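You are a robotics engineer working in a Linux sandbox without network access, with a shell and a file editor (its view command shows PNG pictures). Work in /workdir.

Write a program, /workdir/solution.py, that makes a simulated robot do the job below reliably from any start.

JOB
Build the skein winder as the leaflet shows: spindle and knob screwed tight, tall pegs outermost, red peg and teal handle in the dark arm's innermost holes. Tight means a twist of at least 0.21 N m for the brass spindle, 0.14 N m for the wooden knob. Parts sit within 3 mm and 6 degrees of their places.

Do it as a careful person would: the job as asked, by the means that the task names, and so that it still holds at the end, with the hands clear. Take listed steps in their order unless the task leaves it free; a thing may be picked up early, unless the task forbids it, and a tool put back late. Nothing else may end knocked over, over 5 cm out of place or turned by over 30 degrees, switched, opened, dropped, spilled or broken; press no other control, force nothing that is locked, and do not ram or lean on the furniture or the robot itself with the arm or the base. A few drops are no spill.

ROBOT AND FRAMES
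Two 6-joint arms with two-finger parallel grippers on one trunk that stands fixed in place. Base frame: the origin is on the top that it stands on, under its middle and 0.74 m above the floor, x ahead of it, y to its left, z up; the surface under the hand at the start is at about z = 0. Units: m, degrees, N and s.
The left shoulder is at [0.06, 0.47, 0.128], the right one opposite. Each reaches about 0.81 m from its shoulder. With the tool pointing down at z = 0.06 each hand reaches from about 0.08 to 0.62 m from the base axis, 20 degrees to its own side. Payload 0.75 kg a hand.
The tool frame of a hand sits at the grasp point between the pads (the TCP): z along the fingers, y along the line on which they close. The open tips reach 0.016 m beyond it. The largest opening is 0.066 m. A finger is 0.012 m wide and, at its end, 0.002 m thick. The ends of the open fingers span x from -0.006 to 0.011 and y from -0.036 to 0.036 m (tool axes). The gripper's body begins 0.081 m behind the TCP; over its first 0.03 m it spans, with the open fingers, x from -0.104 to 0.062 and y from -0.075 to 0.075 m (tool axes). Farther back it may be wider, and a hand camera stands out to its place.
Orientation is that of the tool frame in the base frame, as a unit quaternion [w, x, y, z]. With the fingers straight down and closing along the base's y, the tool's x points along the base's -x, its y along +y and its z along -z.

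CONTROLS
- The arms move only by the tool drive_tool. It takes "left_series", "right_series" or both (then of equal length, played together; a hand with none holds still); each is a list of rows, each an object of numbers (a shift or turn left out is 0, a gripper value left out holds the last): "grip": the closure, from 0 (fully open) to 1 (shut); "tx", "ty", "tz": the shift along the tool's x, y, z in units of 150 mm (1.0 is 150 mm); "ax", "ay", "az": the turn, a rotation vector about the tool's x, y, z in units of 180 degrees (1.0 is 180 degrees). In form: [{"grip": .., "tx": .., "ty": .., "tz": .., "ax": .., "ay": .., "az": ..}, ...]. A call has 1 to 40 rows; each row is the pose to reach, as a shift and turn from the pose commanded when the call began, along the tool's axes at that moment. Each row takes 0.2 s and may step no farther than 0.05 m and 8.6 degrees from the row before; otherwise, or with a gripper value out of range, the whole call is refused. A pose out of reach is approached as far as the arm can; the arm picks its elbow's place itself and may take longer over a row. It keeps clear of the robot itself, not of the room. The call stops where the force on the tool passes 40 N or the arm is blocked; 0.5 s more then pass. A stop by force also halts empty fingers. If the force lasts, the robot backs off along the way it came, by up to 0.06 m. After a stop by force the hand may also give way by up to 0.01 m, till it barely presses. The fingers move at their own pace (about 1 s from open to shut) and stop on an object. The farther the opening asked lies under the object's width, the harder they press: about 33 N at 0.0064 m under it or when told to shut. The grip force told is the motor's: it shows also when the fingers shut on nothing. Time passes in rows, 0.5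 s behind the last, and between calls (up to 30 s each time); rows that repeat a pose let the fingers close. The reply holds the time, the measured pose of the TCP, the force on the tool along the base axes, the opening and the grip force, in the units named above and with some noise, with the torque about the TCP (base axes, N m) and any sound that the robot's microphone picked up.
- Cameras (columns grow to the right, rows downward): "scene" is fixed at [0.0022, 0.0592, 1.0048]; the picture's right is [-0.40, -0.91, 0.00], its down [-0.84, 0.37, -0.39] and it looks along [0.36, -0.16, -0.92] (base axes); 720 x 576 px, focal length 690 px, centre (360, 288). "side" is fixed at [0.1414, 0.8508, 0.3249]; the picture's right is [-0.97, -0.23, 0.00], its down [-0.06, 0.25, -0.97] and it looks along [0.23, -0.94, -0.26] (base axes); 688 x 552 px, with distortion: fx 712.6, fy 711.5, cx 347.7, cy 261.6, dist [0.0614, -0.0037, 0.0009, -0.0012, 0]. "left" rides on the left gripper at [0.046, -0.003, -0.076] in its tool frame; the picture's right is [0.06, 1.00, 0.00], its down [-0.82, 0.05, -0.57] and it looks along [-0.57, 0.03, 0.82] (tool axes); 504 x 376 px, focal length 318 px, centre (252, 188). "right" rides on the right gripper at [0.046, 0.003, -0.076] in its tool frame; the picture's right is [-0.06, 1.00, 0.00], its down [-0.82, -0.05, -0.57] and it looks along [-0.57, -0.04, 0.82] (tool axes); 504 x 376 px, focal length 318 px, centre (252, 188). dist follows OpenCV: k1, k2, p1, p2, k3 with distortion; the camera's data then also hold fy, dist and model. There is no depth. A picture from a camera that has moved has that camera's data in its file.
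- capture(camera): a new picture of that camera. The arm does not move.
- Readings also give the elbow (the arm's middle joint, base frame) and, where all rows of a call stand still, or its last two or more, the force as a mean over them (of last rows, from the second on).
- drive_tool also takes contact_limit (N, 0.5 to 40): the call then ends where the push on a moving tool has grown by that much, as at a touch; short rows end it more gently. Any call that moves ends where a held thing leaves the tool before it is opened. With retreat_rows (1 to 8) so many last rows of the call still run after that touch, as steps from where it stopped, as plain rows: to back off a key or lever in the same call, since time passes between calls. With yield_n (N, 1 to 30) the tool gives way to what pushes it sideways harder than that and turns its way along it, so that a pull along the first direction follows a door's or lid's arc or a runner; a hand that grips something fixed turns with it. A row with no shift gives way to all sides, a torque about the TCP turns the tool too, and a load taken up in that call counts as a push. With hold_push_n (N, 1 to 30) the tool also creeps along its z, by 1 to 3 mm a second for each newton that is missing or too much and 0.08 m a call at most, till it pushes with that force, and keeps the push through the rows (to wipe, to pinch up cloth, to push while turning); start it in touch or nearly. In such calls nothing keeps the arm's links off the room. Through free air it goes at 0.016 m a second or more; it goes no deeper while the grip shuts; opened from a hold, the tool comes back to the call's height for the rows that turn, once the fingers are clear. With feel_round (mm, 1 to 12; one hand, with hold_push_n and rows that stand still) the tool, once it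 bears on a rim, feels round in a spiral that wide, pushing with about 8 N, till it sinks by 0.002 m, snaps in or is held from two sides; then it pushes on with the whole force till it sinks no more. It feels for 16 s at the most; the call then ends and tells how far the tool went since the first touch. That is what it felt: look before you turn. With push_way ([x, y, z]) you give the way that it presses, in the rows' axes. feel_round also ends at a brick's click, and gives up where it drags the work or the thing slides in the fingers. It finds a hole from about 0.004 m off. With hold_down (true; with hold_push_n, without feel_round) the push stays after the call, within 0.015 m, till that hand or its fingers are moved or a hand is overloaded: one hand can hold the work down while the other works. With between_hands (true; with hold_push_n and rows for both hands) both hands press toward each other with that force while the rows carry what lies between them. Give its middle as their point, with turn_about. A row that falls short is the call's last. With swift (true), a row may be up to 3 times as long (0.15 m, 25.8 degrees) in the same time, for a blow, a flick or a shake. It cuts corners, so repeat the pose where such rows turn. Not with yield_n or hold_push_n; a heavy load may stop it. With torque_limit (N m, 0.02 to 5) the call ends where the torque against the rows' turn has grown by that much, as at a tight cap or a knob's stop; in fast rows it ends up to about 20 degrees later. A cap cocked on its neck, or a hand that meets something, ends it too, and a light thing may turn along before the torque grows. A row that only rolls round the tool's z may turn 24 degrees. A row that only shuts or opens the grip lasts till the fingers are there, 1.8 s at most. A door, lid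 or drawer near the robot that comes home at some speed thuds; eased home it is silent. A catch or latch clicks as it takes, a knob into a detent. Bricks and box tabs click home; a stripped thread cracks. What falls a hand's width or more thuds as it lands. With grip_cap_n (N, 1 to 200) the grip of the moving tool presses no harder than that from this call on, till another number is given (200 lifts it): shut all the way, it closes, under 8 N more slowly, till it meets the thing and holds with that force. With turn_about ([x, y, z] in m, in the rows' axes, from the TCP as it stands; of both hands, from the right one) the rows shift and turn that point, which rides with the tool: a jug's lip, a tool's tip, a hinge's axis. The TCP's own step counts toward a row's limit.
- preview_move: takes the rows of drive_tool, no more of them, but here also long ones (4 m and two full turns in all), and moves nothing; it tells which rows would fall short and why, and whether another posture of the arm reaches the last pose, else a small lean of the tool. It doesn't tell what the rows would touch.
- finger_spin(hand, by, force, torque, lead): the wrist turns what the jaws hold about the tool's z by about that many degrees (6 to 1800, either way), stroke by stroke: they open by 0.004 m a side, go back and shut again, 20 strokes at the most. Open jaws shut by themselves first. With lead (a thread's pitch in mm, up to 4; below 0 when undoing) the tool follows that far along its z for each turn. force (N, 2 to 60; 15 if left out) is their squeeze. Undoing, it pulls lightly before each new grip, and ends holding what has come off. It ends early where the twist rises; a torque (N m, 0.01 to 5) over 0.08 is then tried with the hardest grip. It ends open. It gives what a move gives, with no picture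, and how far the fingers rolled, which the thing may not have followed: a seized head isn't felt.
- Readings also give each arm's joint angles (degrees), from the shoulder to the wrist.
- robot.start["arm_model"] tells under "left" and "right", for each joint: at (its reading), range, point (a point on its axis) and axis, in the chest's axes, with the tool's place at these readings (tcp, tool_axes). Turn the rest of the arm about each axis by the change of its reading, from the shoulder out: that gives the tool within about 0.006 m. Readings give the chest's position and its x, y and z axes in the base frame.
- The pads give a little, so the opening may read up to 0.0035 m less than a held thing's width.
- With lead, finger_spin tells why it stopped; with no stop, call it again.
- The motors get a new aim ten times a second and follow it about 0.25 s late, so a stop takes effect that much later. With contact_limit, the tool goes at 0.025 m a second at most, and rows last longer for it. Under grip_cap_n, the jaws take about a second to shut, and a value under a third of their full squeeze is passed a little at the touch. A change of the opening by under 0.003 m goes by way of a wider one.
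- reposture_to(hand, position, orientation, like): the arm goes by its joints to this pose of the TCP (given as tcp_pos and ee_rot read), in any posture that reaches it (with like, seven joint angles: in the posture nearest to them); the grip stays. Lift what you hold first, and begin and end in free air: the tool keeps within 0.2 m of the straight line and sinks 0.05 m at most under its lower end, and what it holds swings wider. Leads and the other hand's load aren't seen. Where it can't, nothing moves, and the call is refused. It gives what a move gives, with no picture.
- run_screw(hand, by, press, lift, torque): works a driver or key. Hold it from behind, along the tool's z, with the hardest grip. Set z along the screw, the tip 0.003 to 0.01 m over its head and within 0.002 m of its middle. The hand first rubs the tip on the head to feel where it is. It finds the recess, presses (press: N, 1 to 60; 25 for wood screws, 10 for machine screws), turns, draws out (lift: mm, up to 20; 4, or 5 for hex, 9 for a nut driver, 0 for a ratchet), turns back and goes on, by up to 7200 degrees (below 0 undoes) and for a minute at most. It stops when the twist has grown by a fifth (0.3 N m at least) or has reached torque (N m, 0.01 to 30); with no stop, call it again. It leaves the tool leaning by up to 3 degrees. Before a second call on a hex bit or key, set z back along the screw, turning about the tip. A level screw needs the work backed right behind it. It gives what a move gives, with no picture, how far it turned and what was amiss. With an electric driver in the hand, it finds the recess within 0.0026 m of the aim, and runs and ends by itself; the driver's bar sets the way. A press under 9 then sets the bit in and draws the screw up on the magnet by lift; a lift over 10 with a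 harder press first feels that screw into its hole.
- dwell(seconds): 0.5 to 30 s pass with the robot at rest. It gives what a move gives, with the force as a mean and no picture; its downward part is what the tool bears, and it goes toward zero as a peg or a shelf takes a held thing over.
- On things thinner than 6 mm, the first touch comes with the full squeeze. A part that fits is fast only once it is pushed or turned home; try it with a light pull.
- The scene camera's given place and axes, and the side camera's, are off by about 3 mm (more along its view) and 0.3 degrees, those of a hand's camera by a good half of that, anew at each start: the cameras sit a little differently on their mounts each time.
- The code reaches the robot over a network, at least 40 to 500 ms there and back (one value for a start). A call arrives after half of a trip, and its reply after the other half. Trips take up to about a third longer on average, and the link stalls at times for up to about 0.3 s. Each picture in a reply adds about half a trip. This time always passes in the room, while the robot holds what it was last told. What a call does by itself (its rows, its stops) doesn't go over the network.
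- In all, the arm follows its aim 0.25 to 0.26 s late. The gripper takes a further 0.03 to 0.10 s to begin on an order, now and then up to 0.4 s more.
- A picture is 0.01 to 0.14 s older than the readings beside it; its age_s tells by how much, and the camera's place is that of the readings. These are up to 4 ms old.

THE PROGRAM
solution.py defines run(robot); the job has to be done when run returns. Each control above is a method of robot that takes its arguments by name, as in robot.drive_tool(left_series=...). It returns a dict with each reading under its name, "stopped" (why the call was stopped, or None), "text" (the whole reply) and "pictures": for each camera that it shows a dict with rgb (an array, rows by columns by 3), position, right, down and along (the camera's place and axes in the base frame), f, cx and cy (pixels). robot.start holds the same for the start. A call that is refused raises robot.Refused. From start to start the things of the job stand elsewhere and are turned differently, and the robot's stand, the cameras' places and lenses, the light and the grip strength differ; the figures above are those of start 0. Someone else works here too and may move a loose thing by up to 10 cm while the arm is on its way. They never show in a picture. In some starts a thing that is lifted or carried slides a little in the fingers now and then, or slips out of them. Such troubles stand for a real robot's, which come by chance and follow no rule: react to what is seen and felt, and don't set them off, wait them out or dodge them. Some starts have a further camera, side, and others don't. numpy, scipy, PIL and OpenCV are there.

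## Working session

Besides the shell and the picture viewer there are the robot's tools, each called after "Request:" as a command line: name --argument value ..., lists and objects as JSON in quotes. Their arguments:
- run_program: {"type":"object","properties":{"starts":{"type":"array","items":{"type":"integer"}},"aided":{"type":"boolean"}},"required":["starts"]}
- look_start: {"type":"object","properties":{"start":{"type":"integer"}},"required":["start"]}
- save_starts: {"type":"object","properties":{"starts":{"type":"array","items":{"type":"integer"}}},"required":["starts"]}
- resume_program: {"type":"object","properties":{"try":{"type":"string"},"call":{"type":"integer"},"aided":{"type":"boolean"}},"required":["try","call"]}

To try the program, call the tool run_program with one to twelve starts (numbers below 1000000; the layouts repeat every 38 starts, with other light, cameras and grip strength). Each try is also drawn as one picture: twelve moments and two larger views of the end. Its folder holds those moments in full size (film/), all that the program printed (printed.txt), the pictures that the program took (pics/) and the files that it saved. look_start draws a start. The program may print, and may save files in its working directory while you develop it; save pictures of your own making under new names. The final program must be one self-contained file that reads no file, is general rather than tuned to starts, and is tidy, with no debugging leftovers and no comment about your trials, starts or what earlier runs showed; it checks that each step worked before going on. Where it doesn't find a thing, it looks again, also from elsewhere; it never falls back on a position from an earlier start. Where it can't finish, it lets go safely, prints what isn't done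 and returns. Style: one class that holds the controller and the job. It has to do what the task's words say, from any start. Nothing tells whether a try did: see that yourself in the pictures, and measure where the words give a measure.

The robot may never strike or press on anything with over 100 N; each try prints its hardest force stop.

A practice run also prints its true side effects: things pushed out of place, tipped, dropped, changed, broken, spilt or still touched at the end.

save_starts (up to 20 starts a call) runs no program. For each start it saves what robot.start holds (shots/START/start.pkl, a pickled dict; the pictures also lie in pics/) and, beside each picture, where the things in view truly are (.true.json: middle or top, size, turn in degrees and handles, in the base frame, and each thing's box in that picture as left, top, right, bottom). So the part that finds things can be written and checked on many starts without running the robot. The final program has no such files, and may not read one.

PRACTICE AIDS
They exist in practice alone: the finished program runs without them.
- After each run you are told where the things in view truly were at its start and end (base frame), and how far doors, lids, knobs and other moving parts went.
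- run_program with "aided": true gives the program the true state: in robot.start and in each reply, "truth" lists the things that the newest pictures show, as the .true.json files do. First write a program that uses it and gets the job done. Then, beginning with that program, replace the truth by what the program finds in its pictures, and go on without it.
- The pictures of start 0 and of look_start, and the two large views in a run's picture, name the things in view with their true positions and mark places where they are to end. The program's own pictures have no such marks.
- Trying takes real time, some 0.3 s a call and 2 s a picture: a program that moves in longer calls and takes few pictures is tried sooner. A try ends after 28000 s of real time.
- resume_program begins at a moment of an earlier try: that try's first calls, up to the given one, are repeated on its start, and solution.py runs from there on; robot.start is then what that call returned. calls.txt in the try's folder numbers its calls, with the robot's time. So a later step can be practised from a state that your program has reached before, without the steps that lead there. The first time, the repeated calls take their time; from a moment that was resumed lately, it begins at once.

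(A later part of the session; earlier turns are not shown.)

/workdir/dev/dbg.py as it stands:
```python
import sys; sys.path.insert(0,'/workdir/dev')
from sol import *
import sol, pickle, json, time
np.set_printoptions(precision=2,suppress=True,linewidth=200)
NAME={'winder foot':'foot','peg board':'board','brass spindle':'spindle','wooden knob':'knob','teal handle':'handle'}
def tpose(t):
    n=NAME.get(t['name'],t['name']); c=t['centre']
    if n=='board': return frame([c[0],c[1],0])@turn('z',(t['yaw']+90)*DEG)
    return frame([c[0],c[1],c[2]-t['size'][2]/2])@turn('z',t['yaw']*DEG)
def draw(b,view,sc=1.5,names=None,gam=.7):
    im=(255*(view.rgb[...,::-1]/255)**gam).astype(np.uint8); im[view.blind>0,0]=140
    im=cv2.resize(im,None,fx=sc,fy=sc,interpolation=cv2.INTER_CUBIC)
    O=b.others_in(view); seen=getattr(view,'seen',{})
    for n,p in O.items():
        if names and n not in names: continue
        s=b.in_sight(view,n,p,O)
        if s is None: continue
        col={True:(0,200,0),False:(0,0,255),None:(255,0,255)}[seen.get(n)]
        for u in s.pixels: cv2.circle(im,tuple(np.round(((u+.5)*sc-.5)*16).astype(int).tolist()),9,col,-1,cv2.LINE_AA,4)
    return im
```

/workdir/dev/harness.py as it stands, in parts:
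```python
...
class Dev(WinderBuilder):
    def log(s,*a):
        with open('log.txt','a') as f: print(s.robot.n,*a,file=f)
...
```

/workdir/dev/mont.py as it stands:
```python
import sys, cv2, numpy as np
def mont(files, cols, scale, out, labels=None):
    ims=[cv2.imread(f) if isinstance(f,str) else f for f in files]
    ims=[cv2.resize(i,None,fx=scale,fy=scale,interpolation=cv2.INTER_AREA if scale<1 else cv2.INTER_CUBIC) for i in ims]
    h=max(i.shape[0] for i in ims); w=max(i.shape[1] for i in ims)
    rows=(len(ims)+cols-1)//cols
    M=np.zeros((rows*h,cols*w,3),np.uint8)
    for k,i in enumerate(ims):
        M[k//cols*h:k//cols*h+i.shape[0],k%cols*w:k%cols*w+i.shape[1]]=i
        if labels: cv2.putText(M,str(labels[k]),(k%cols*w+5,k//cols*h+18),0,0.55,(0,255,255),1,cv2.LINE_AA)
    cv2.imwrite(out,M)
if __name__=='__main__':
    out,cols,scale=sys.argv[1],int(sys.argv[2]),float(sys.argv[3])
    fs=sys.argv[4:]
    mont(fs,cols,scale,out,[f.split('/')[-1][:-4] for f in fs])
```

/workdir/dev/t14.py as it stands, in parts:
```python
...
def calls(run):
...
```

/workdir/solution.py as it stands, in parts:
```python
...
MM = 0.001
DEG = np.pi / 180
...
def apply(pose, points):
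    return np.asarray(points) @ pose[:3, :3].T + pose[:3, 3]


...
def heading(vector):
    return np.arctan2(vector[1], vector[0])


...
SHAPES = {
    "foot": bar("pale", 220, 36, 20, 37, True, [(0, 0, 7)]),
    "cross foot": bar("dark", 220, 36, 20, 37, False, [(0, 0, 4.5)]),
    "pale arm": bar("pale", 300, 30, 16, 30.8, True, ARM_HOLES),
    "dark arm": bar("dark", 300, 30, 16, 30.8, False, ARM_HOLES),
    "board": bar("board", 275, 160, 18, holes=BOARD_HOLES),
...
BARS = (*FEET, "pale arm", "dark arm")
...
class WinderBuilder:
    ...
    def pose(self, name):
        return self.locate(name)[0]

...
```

View /workdir/dev/v.png

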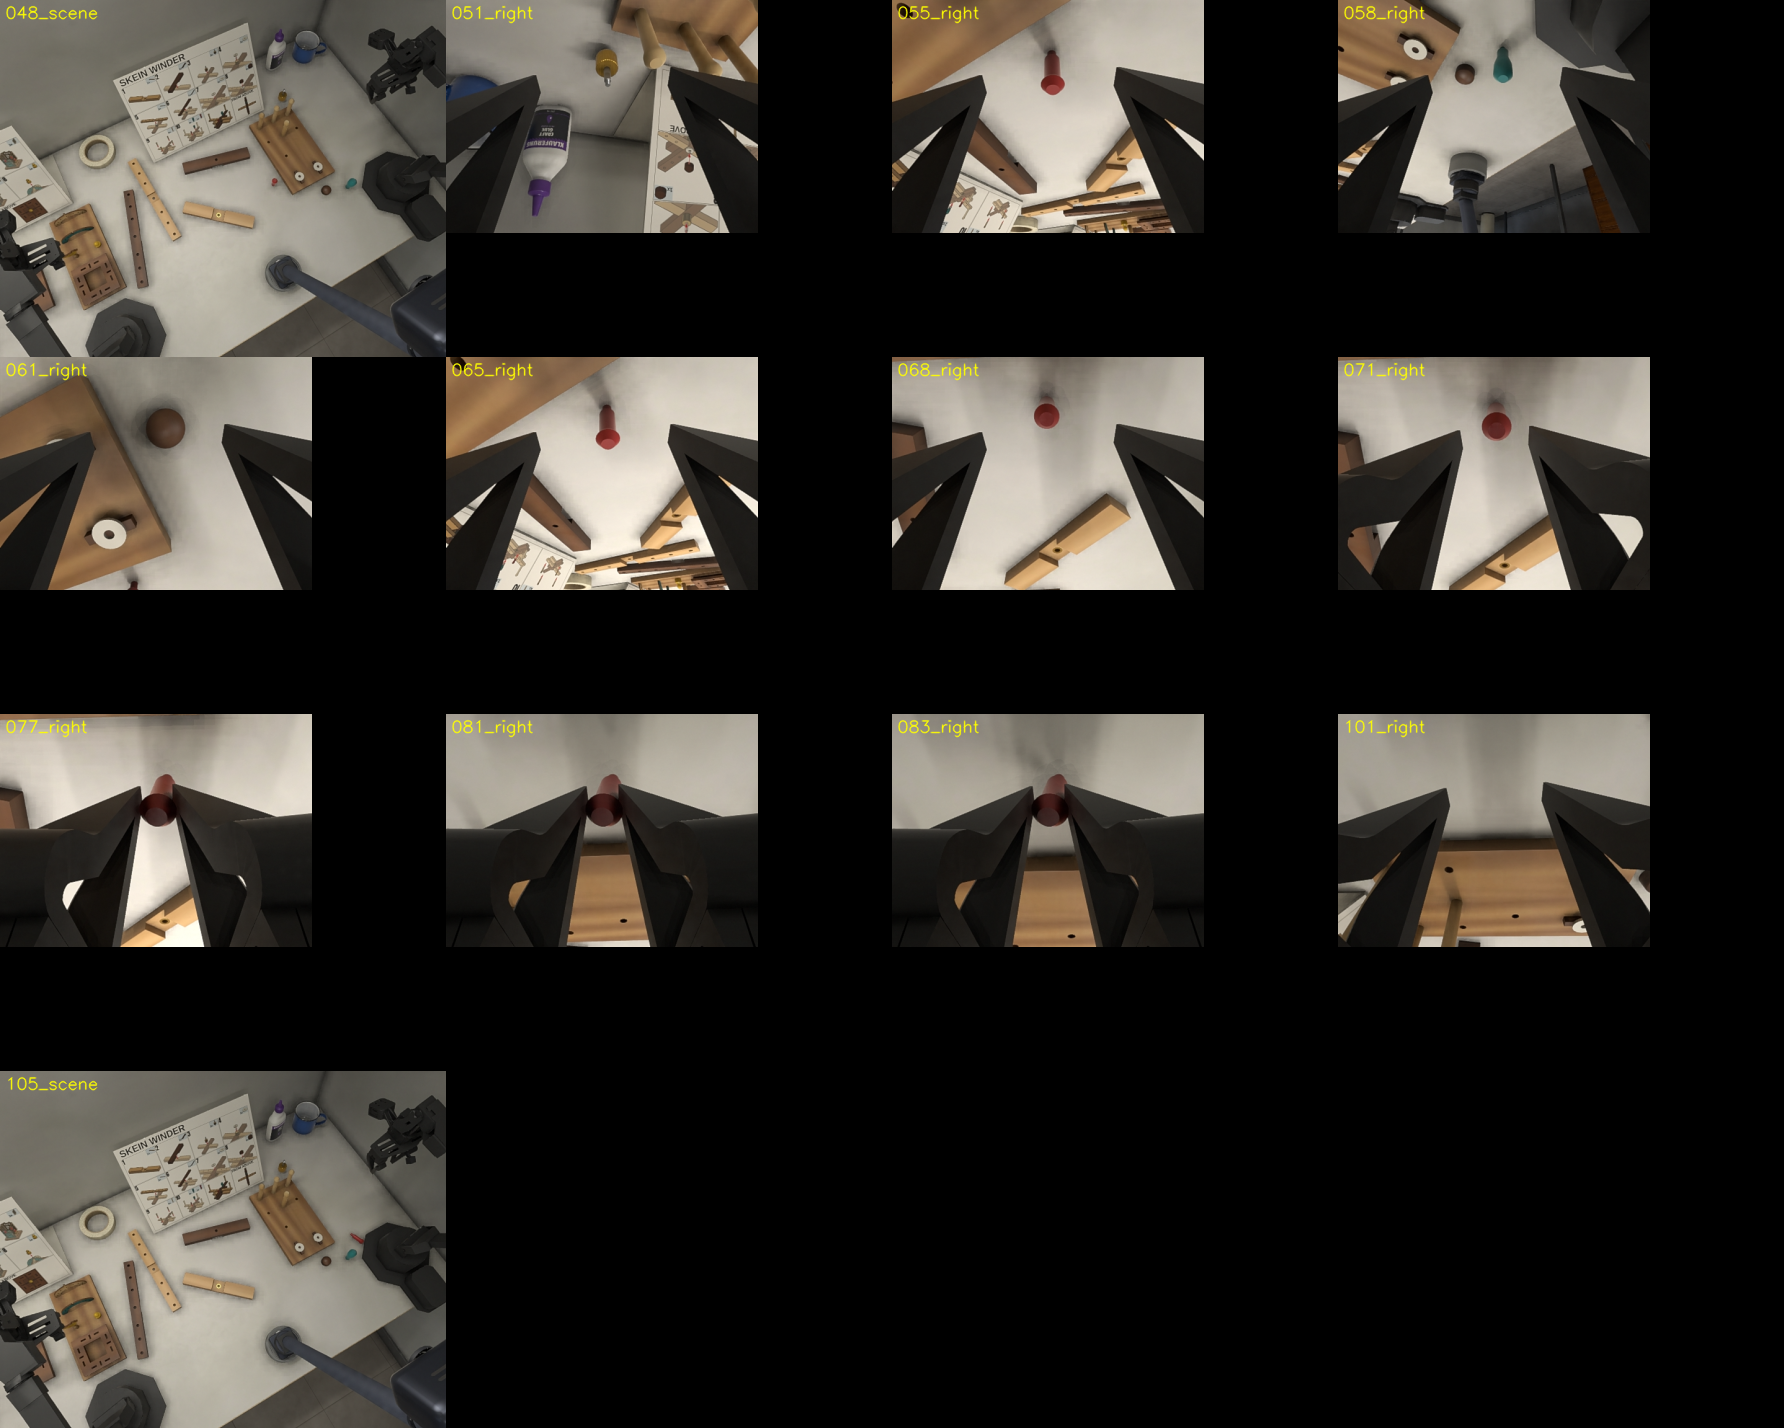

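```bash
cd /workdir/dev; cat > pm.py <<'E'
import sys,glob,re,os
from mont import mont
run,t0,t1=sys.argv[1],float(sys.argv[2]),float(sys.argv[3])
cols=int(sys.argv[4]) if len(sys.argv)>4 else 6; sc=float(sys.argv[5]) if len(sys.argv)>5 else 0.55
d='/workdir/runs/'+run
ts=[float(l.split()[1]) for l in open(d+'/calls.txt') if 'capture' in l]
fs=sorted([f for f in glob.glob(d+'/pics/*.png') if not os.path.basename(f).startswith('000_')],key=lambda f:int(os.path.basename(f).split('_')[0]))
print(len(ts),len(fs))
import cv2
sel=[(t,f) for t,f in zip(ts,fs) if t0<=t<=t1]
ims=[cv2.resize(cv2.imread(f),(504,376),interpolation=cv2.INTER_AREA) for t,f in sel]
print(len(sel))
mont(ims,cols,sc,'/workdir/dev/v.png',['%.0f %s'%(t,os.path.basename(f)[:-4]) for t,f in sel])
E
python3 pm.py 045_start1046 756 1300 7 0.5
```

```text
290 290
45
```

View /workdir/dev/v.png

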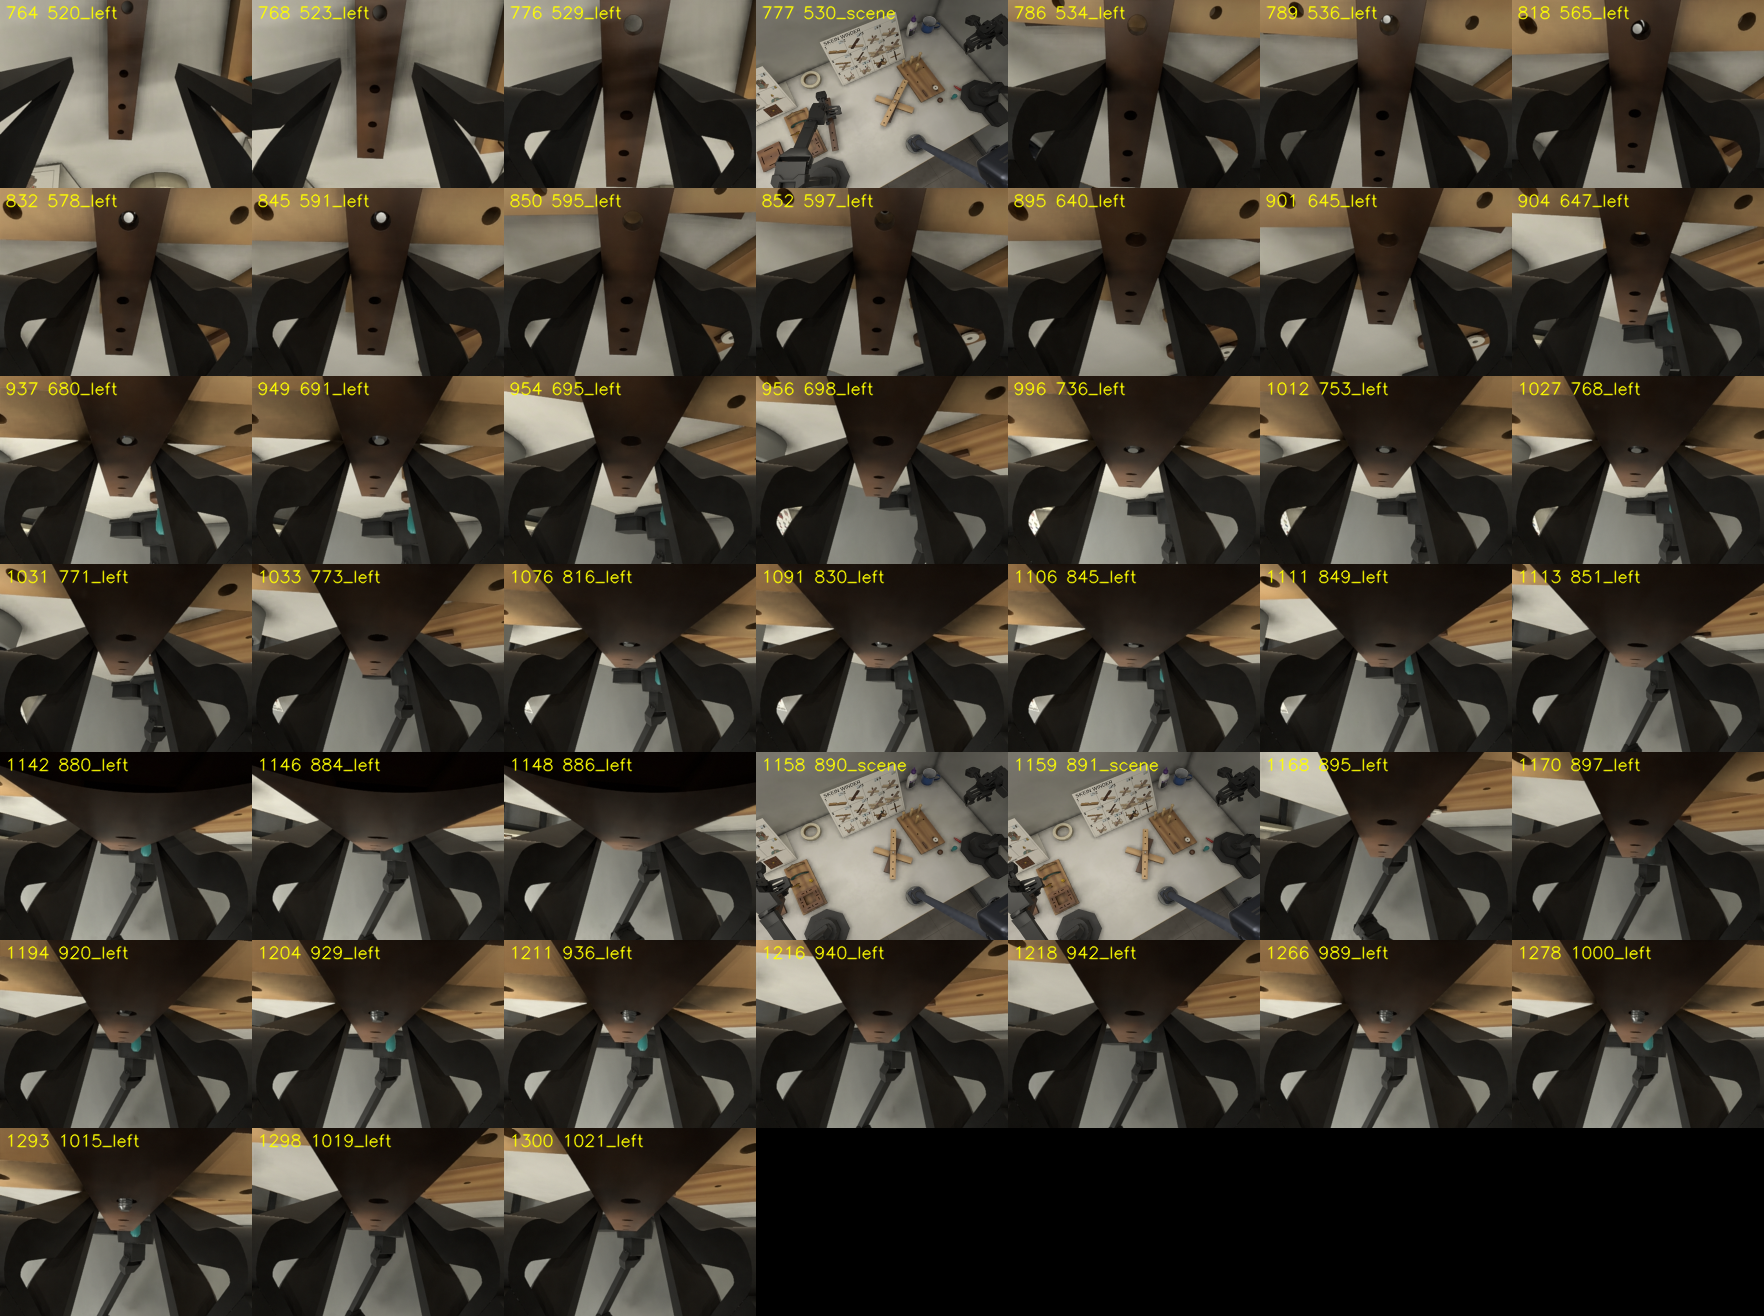

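```bash
cd /workdir/dev; python3 pm.py 045_start1057 592 1000 7 0.5; cp v.png v1.png; python3 pm.py 045_start1044 638 950 7 0.5; cp v.png v2.png
```

```text
224 224
25
215 215
21
```

View /workdir/dev/v1.png

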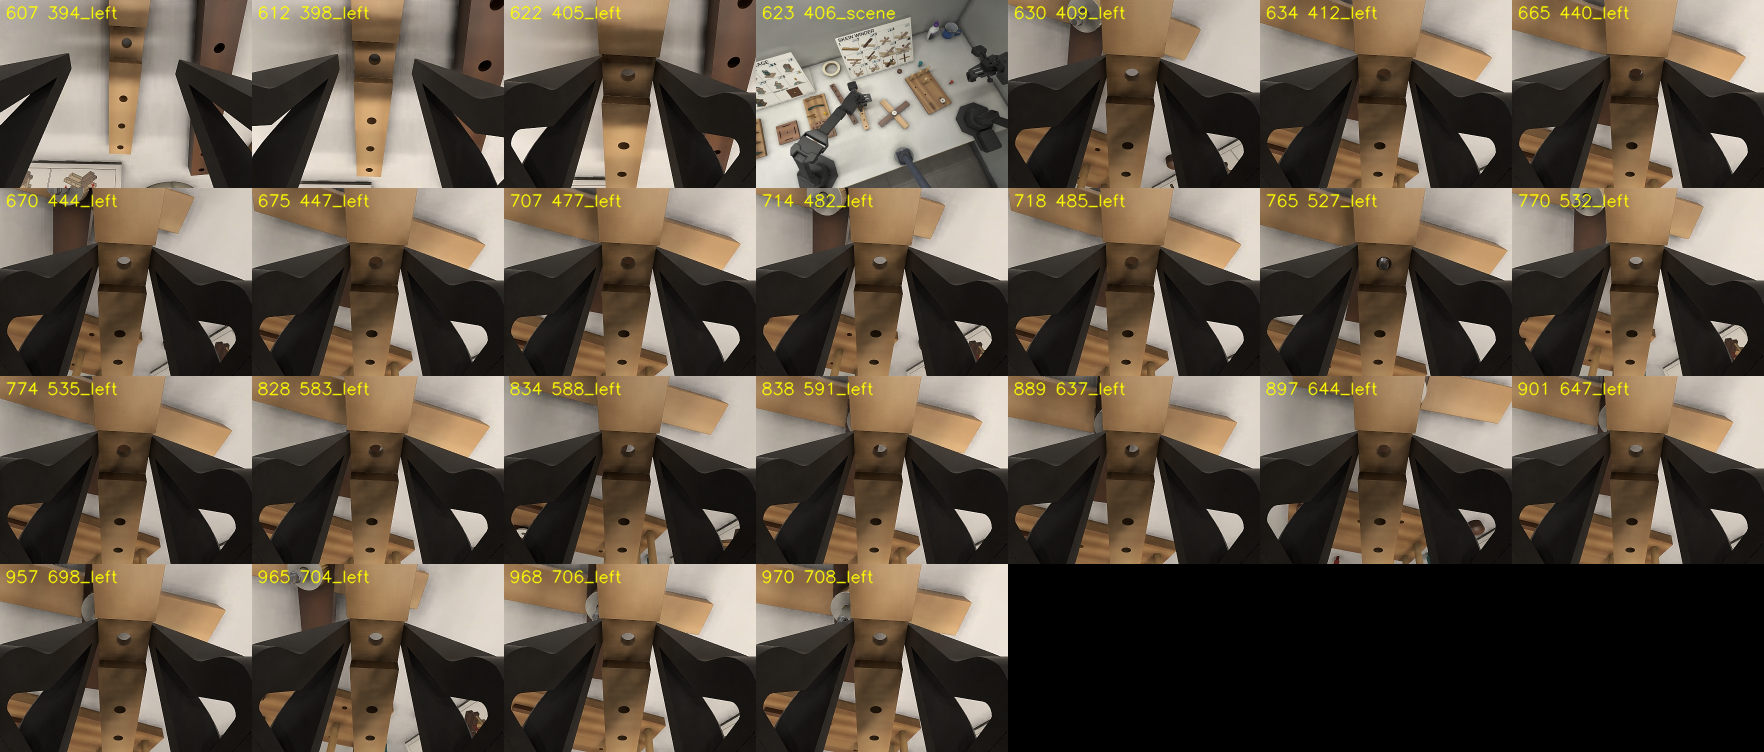

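View /workdir/dev/v2.png

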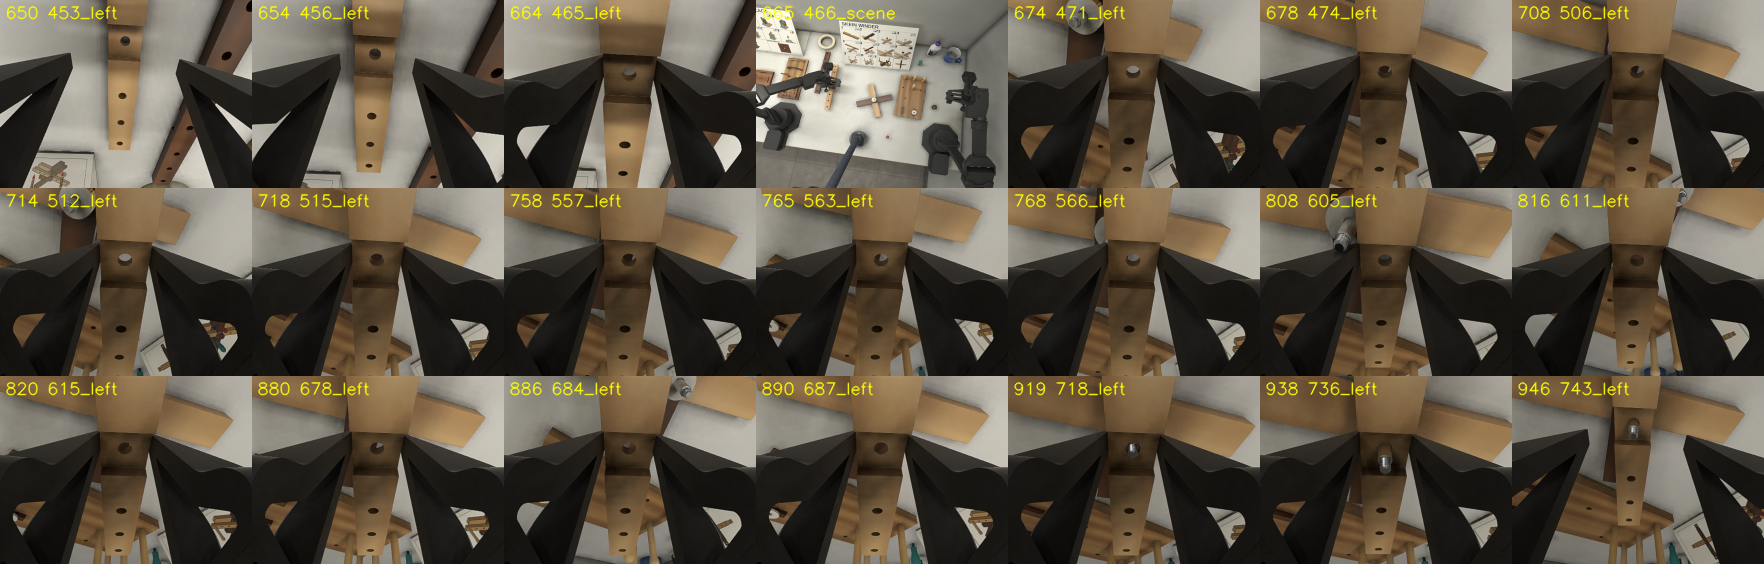

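```bash
cd /workdir/dev; cat wrap.py; cat harness.py; cat sm; cat t34.py
```

```text
import sys; sys.path.insert(0,'/workdir/dev')
from harness import *
@guarded
def run(b):
    b.watch=True
    b.run()
from dbg import *
import os, traceback
class Proxy:
    def __init__(s,r,n=0): s._r=r; s.start=r.start; s.Refused=r.Refused; s.n=n; s.truth={}; s.f=open('calls.log','w'); s.last=None
    def __getattr__(s,k):
        def f(**kw):
            s.n+=1; r=getattr(s._r,k)(**kw); s.last=r
            if r.get('t',0)>3000: raise TimeoutError('cap')
            T=r.get('truth') or []
            if T:
                cur={}
                for t in T: cur.setdefault(t['name'],[]).append((*np.round(np.array(t['centre'])*1000).astype(int).tolist(),t.get('yaw'),t.get('tilt')))
                ch={n:v for n,v in cur.items() if s.truth.get(n)!=v}; s.truth.update(cur)
                if ch:
                    with open('truth.log','a') as f: print(s.n,' '.join(f'{n}:{v}' for n,v in ch.items()),file=f)
            m=[l for l in r.get('text','').split('\n') if l.startswith('heard') or 'leant' in l]
            if m:
                with open('log.txt','a') as f: print(s.n,'MSG',*m,file=f)
            a={x:(len(v) if x.endswith('series') else v) for x,v in kw.items()}
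            s.f.write(f"{s.n} {k} {a} :: {r.get('text','')[:1500] if k!='capture' else ''}\n"); s.f.flush()
            return r
        return f
class Dev(WinderBuilder):
    def log(s,*a):
        with open('log.txt','a') as f: print(s.robot.n,*a,file=f)
    def noted(s,view,name,fit):
        if not hasattr(view,'fits'): view.fits={}
        if fit is not None and name in s.nodes and not s.nodes[name].lost: fit.sur=s.surprise(view.camera,name,fit)
        view.fits[name]=fit
    def look(s,camera):
        before={n:s.pose(n) for n in s.parts()}; t0=s.pose(camera if camera=='scene' else camera+' tool')
        v=super().look(camera); d=(s.pose(camera if camera=='scene' else camera+' tool')-t0)[:3,3]/MM
        s.log('LOOK',camera,d.round(1),' '.join(f"{n[:2]+n[-1]}{'' if v.seen.get(n) else '!' if v.seen.get(n) is False else '?'}:{f.score:.2f}/{getattr(f,'sur',0):.0f}/c{f.colour*10:.0f}" for n,f in getattr(v,'fits',{}).items() if f))
        cv2.imwrite(f'o_{s.robot.n:04d}_{camera}.jpg',draw(s,v,1 if camera=='scene' else 1.5))
        return v
    def settle(s,hand,goal,point=(0,0,0),within=.5*MM,height=1.5*MM,tries=10):
        n=s.robot.n; r=super().settle(hand,goal,point,within,height,tries); t=s.tool(hand)
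        if within<2*MM: s.log(' settle',hand[0],s.robot.n-n,r,((apply(t,point)-apply(goal,point))/MM).round(1),(twist_of(inv(goal)@t)[3:]/DEG).round(1))
        return r
    def drive(s,hand,aims,**k):
        r=super().drive(hand,aims,**k)
        if not r: s.log('STOP',s.halted)
        return r
    def save(s,tag):
        d={k:v for k,v in s.__dict__.items() if k!='robot' and not callable(v)}; d['reply']={k:v for k,v in s.reply.items() if k!='pictures'}
        pickle.dump((s.robot.n,d),open(f'state_{tag}.pkl','wb'))
    @classmethod
    def load(c,robot,f):
        n,d=pickle.load(open(f,'rb')); s=c.__new__(c); s.__dict__.update(d); s.robot=Proxy(robot,n); return s
    def state(s,hand,tag=''):
        r=s.reply; n=s.arms[hand].holds
        s.log(tag,'F',r[hand+'_ft_force'],'T',r[hand+'_ft_torque'],'w',r[hand+'_gripper_width'],r[hand+'_finger_force'],'lag',((s.arms[hand].aim-s.arms[hand].reading)[:3,3]/MM).round(1),r['stopped'] or '')
    def off(s,name,parent,place,tag=''):
        t=twist_of(s.offset_of(name,parent,place)); s.log(tag,name,'off',(t[:3]/MM).round(1),(t[3:]/DEG).round(1)); return t
    def text(s,tag=''):
        s.log(tag,' | '.join(l for l in s.reply['text'].split('\n') if not l.startswith(('left_','right_','chest','t:'))))
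    def call(s,hand,fn,/,**k):
        s.digest(hand,getattr(s.robot,fn)(**k)); s.text(fn); s.state(hand)
    def step_note(s,tag,hand,step):
        r=s.reply; txt=''
        if step is not None:
            t=twist_of(inv(s.pose(step.on)@step.place@step.spin)@s.pose(step.part)); txt='%.1f %.1f z%.1f r%.0f %.0f %.0f'%(*t[:3]/MM,*t[3:]/DEG)
            if tag=='regripped': txt='z%.1f'%(t[2]/MM)
            txt+=' P%.0f'%s.arms[hand].push
        s.log('.',tag,txt)
    def plan_note(s,name,p,direct):
        g=p.grasp
        s.log('PART',name,p.hand[0],'held' if g is None else '%.0f z%.0f g%.0f'%(np.arccos(np.clip(-g[2,2],-1,1))/DEG*np.sign(-g[2,0]),g[2,3]/MM,(p.opening-2*SHAPES[name].side)/MM),'c%.1f'%p.cost,'' if direct else 'REST')
    def truth(s,*names):
        T={}
        for c in ('scene',):
            for i,t in enumerate(s.robot.capture(camera=c)['truth']): T[t['name'],i]=t
        s.log('TRUE',[(k[-5:],t['centre'],t['yaw'],t['tilt']) for (k,i),t in T.items() if NAME.get(k,k) in names])
    watch=False
    def calm_note(s,n=3):
        last=None; worst=0
        for k in range(n+1):
            r=s.robot.dwell(seconds=0.5); T=[(t['yaw'],t['tilt']) for t in r.get('truth',[]) if t['name'] in ('tall peg','red peg','teal handle')]
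            if last==T: break
            last=T; worst=max([worst]+[t[1] for t in T])
        else: k=99
        s.log('. CALM',k,worst); return k
    def install(s,step):
        super().install(step)
        if step.part in PEGS and s.watch:
            s.calm_note(1)
        s.log('DONE',step.part,'t=%.0f'%s.reply['t']); s.save(step.part.replace(' ','_'))
def guarded(body):
    def run(robot):
        b=Dev(Proxy(robot))
        try: body(b)
        except Exception as e:
            b.log('EXC',repr(e),' < '.join(f'{f.name}:{f.lineno}' for f in traceback.extract_tb(e.__traceback__)[::-1][:4])); b.save('exc')
    return run
def offline(path):
    n,d=pickle.load(open(path,'rb')); s=Dev.__new__(Dev); s.__dict__.update(d); s.robot=SimpleNamespace(n=n); return s
#!/bin/bash
# sm RUNGLOB [from] [to]: log without looks
for d in /workdir/runs/$1*/; do echo "== $d"; grep -v -E ' settle|LOOK' $d/log.txt | awk -v f=${2:-0} -v t=${3:-99999} '$1>=f && $1<=t' | sed -E 's/ +/ /g; s/ \. / /; s/hover/H/; s/sunk/S/; s/seen/L/; s/regripped/R/; s/; the commanded.*//; s/stopped in row//' | cut -c1-${W:-150} | awk '/PART|EXC/{printf "\n"} {printf "%s | ", $0} END{print ""}'; done
from rig import *
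import sys
C=calls(sys.argv[1])
for n in range(int(sys.argv[2]),int(sys.argv[3])+1):
    k,a,t=C[n]; h='left' if 'left' in a else 'right'
    g=lambda key: (re.search(r'^%s_%s: (.*)$'%(h,key),t,re.M) or [0,''])[1]
    print(n,k[:5],a[:50],g('tcp_pos'),g('gripper_width'),g('finger_force'),g('ft_force'),' '.join(l for l in t.split('\n') if not l.startswith(('left_','right_','chest','t:')))[:150])
```

```bash
cd /workdir/dev; cat > wrap2.py <<'E'
import sys; sys.path.insert(0,'/workdir/dev')
from harness import *
_i=Dev.install
def inst(s,step):
    _i(s,step)
    if step.part=='dark arm': raise TimeoutError('enough')
Dev.install=inst
_n=Dev.step_note
def note(s,tag,hand,step):
    _n(s,tag,hand,step)
    if step is not None and step.part in BARS and step.on:
        f=lambda n:'%s %s y%.1f'%(n[:2],(apply(s.pose(n),[0,0,SHAPES[n].top/2])/MM).round(1),heading(s.pose(n)[:3,0])/DEG)
        s.log('   LOOKEST',*[f(n) for n in BARS if n in s.built or n==step.part])
    if s.reply['t']>1000: raise TimeoutError('cap')
Dev.step_note=note
@guarded
def run(b):
    b.run()
E
cp wrap2.py ../solution.py; cat dbg.py | head -40
```

```text
import sys; sys.path.insert(0,'/workdir/dev')
from sol import *
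import sol, pickle, json, time
np.set_printoptions(precision=2,suppress=True,linewidth=200)
NAME={'winder foot':'foot','peg board':'board','brass spindle':'spindle','wooden knob':'knob','teal handle':'handle'}
def tpose(t):
    n=NAME.get(t['name'],t['name']); c=t['centre']
    if n=='board': return frame([c[0],c[1],0])@turn('z',(t['yaw']+90)*DEG)
    return frame([c[0],c[1],c[2]-t['size'][2]/2])@turn('z',t['yaw']*DEG)
def draw(b,view,sc=1.5,names=None,gam=.7):
    im=(255*(view.rgb[...,::-1]/255)**gam).astype(np.uint8); im[view.blind>0,0]=140
    im=cv2.resize(im,None,fx=sc,fy=sc,interpolation=cv2.INTER_CUBIC)
    O=b.others_in(view); seen=getattr(view,'seen',{})
    for n,p in O.items():
        if names and n not in names: continue
        s=b.in_sight(view,n,p,O)
        if s is None: continue
        col={True:(0,200,0),False:(0,0,255),None:(255,0,255)}[seen.get(n)]
        for u in s.pixels: cv2.circle(im,tuple(np.round(((u+.5)*sc-.5)*16).astype(int).tolist()),9,col,-1,cv2.LINE_AA,4)
    return im
```

Request:
run_program --starts '[1044,1046,1057]' --aided true

```text
start 1044: the program ran to its end; ended at 824 s after 551 calls; force stops 0; side effects: none; picture: runs/046_start1044/film.png
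truly, at the start (base frame, m): winder foot middle [0.226, -0.031, 0.01], turned 42.0 degrees; cross foot middle [0.311, 0.151, 0.01], turned 176.0 degrees; nylon washer middle [0.213, -0.228, 0.028], turned -93.0 degrees; nylon washer middle [0.21, -0.298, 0.028], turned -93.0 degrees; pale arm middle [0.303, 0.214, 0.008], turned 2.0 degrees; dark arm middle [0.401, 0.303, 0.008], turned -1.0 degrees; tall peg middle [0.426, -0.218, 0.057], turned -93.0 degrees; tall peg middle [0.424, -0.273, 0.057], turned -93.0 degrees; tall peg middle [0.421, -0.328, 0.057], turned -93.0 degrees; tall peg middle [0.364, -0.27, 0.057], turned -93.0 degrees; red peg middle [0.037, -0.164, 0.024], turned -172.0 degrees; teal handle middle [0.546, -0.298, 0.034], turned 69.0 degrees; brass spindle middle [0.387, -0.417, 0.034], turned 100.0 degrees; wooden knob middle [0.243, -0.161, 0.01], turned -141.0 degrees; slotted arch middle [0.393, 0.477, 0.035], turned -90.0 degrees; yellow bird middle [0.338, 0.503, 0.04], turned -90.0 degrees
truly, at the end (base frame, m): winder foot middle [0.256, -0.03, 0.01], turned 19.0 degrees; cross foot middle [0.256, -0.03, 0.01], turned 109.0 degrees; nylon washer middle [0.256, -0.03, 0.043], turned -54.0 degrees; nylon washer middle [0.21, -0.298, 0.028], turned -93.0 degrees; pale arm middle [0.256, -0.03, 0.053], turned -55.0 degrees; dark arm middle [0.256, -0.03, 0.053], turned -145.0 degrees; tall peg middle [0.426, -0.218, 0.057], turned -93.0 degrees; tall peg middle [0.424, -0.273, 0.057], turned -93.0 degrees; tall peg middle [0.421, -0.328, 0.057], turned -93.0 degrees; tall peg middle [0.364, -0.27, 0.057], turned -93.0 degrees; red peg middle [0.037, -0.164, 0.024], turned -172.0 degrees; teal handle middle [0.546, -0.298, 0.034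], turned 69.0 degrees; brass spindle middle [0.256, -0.03, 0.038], turned 122.0 degrees; wooden knob middle [0.263, -0.419, 0.01], turned 144.0 degrees; peg board middle [0.312, -0.268, 0.013], turned -93.0 degrees; skein winder leaflet middle [0.584, -0.027, 0.133], turned -88.0 degrees
224 s: the foot is in place
287 s: the cross foot is in place
559 s: the spindle took a twist of 0.40 N m
569 s: the spindle is in place
624 s: the first washer is in place
743 s: the pale arm is in place
824 s: the dark arm is in place

start 1046: the program ran to its end; ended at 905 s after 582 calls; force stops 0; side effects: none; picture: runs/046_start1046/film.png
truly, at the start (base frame, m): winder foot middle [0.244, 0.078, 0.01], turned -132.0 degrees; cross foot middle [0.407, -0.004, 0.01], turned 76.0 degrees; nylon washer middle [0.225, -0.204, 0.028], turned -91.0 degrees; nylon washer middle [0.224, -0.274, 0.028], turned -91.0 degrees; pale arm middle [0.391, 0.229, 0.008], turned 3.0 degrees; dark arm middle [0.307, 0.33, 0.008], turned -16.0 degrees; tall peg middle [0.438, -0.186, 0.057], turned -91.0 degrees; tall peg middle [0.438, -0.241, 0.057], turned -91.0 degrees; tall peg middle [0.437, -0.296, 0.057], turned -91.0 degrees; tall peg middle [0.378, -0.24, 0.057], turned -91.0 degrees; red peg middle [0.247, -0.123, 0.024], turned 67.0 degrees; teal handle middle [0.125, -0.325, 0.034], turned 179.0 degrees; brass spindle middle [0.501, -0.316, 0.034], turned 7.0 degrees; wooden knob middle [0.149, -0.26, 0.01], turned 103.0 degrees; slotted arch middle [0.393, 0.477, 0.035], turned -90.0 degrees; yellow bird middle [0.338, 0.503, 0.04], turned -90.0 degrees
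truly, at the end (base frame, m): winder foot middle [0.258, -0.021, 0.01], turned -140.0 degrees; cross foot middle [0.258, -0.021, 0.01], turned -50.0 degrees; nylon washer middle [0.258, -0.021, 0.043], turned -46.0 degrees; nylon washer middle [0.224, -0.274, 0.028], turned -90.0 degrees; pale arm middle [0.259, -0.021, 0.053], turned -54.0 degrees; dark arm middle [0.259, -0.021, 0.053], turned -144.0 degrees; tall peg middle [0.438, -0.186, 0.057], turned -90.0 degrees; tall peg middle [0.438, -0.241, 0.057], turned -90.0 degrees; tall peg middle [0.437, -0.296, 0.057], turned -90.0 degrees; tall peg middle [0.378, -0.241, 0.057], turned -90.0 degrees; red peg middle [0.322, -0.399, 0.024], turned 74.0 degrees; teal handle middle [0.125, -0.325, 0.034], turned 179.0 degrees; brass spindle middle [0.258, -0.021, 0.038], turned 87.0 degrees; wooden knob middle [0.149, -0.26, 0.01], turned 103.0 degrees; peg board middle [0.325, -0.24, 0.013], turned -90.0 degrees; skein winder leaflet middle [0.595, -0.033, 0.133], turned -91.0 degrees
190 s: setback, as the foot is not where it was
261 s: the foot is in place
333 s: the cross foot is in place
361 s: setback, as the spindle is not in the hand
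656 s: the spindle took a twist of 0.37 N m
667 s: the spindle is in place
734 s: the first washer is in place
826 s: the pale arm is in place
905 s: the dark arm is in place

start 1057: the program ran to its end; ended at 799 s after 500 calls; force stops 0; side effects: none; picture: runs/046_start1057/film.png
truly, at the start (base frame, m): winder foot middle [0.288, -0.126, 0.01], turned 11.0 degrees; cross foot middle [0.249, 0.059, 0.01], turned 2.0 degrees; nylon washer middle [0.221, -0.268, 0.028], turned -81.0 degrees; nylon washer middle [0.232, -0.338, 0.028], turned -81.0 degrees; pale arm middle [0.364, 0.13, 0.008], turned -2.0 degrees; dark arm middle [0.417, 0.22, 0.008], turned 12.0 degrees; tall peg middle [0.428, -0.215, 0.057], turned -81.0 degrees; tall peg middle [0.437, -0.27, 0.057], turned -81.0 degrees; tall peg middle [0.446, -0.324, 0.057], turned -81.0 degrees; tall peg middle [0.378, -0.279, 0.057], turned -81.0 degrees; red peg middle [0.325, -0.439, 0.024], turned -176.0 degrees; teal handle middle [0.507, -0.31, 0.034], turned 64.0 degrees; brass spindle middle [0.398, -0.052, 0.034], turned 152.0 degrees; wooden knob middle [0.513, -0.177, 0.01], turned -159.0 degrees; yellow bird middle [0.388, 0.403, 0.04], turned -90.0 degrees; slotted arch middle [0.443, 0.377, 0.035], turned -90.0 degrees
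truly, at the end (base frame, m): winder foot middle [0.25, -0.036, 0.01], turned 18.0 degrees; cross foot middle [0.25, -0.036, 0.01], turned -71.0 degrees; nylon washer middle [0.25, -0.036, 0.043], turned -49.0 degrees; nylon washer middle [0.232, -0.338, 0.028], turned -81.0 degrees; pale arm middle [0.25, -0.036, 0.053], turned -55.0 degrees; dark arm middle [0.25, -0.036, 0.053], turned -145.0 degrees; tall peg middle [0.428, -0.215, 0.057], turned -81.0 degrees; tall peg middle [0.437, -0.27, 0.057], turned -81.0 degrees; tall peg middle [0.446, -0.324, 0.057], turned -81.0 degrees; tall peg middle [0.378, -0.279, 0.057], turned -81.0 degrees; red peg middle [0.325, -0.439, 0.024], turned -176.0 degrees; teal handle middle [0.507, -0.31, 0.034], turned 64.0 degrees; brass spindle middle [0.25, -0.036, 0.038], turned 157.0 degrees; wooden knob middle [0.513, -0.177, 0.01], turned -159.0 degrees; peg board middle [0.326, -0.287, 0.013], turned -81.0 degrees; skein winder leaflet middle [0.653, -0.082, 0.133], turned -90.0 degrees
170 s: the foot is in place
246 s: the cross foot is in place
515 s: the spindle took a twist of 0.34 N m
526 s: the spindle is in place
606 s: the first washer is in place
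696 s: the pale arm is in place
798 s: the dark arm is in place
```

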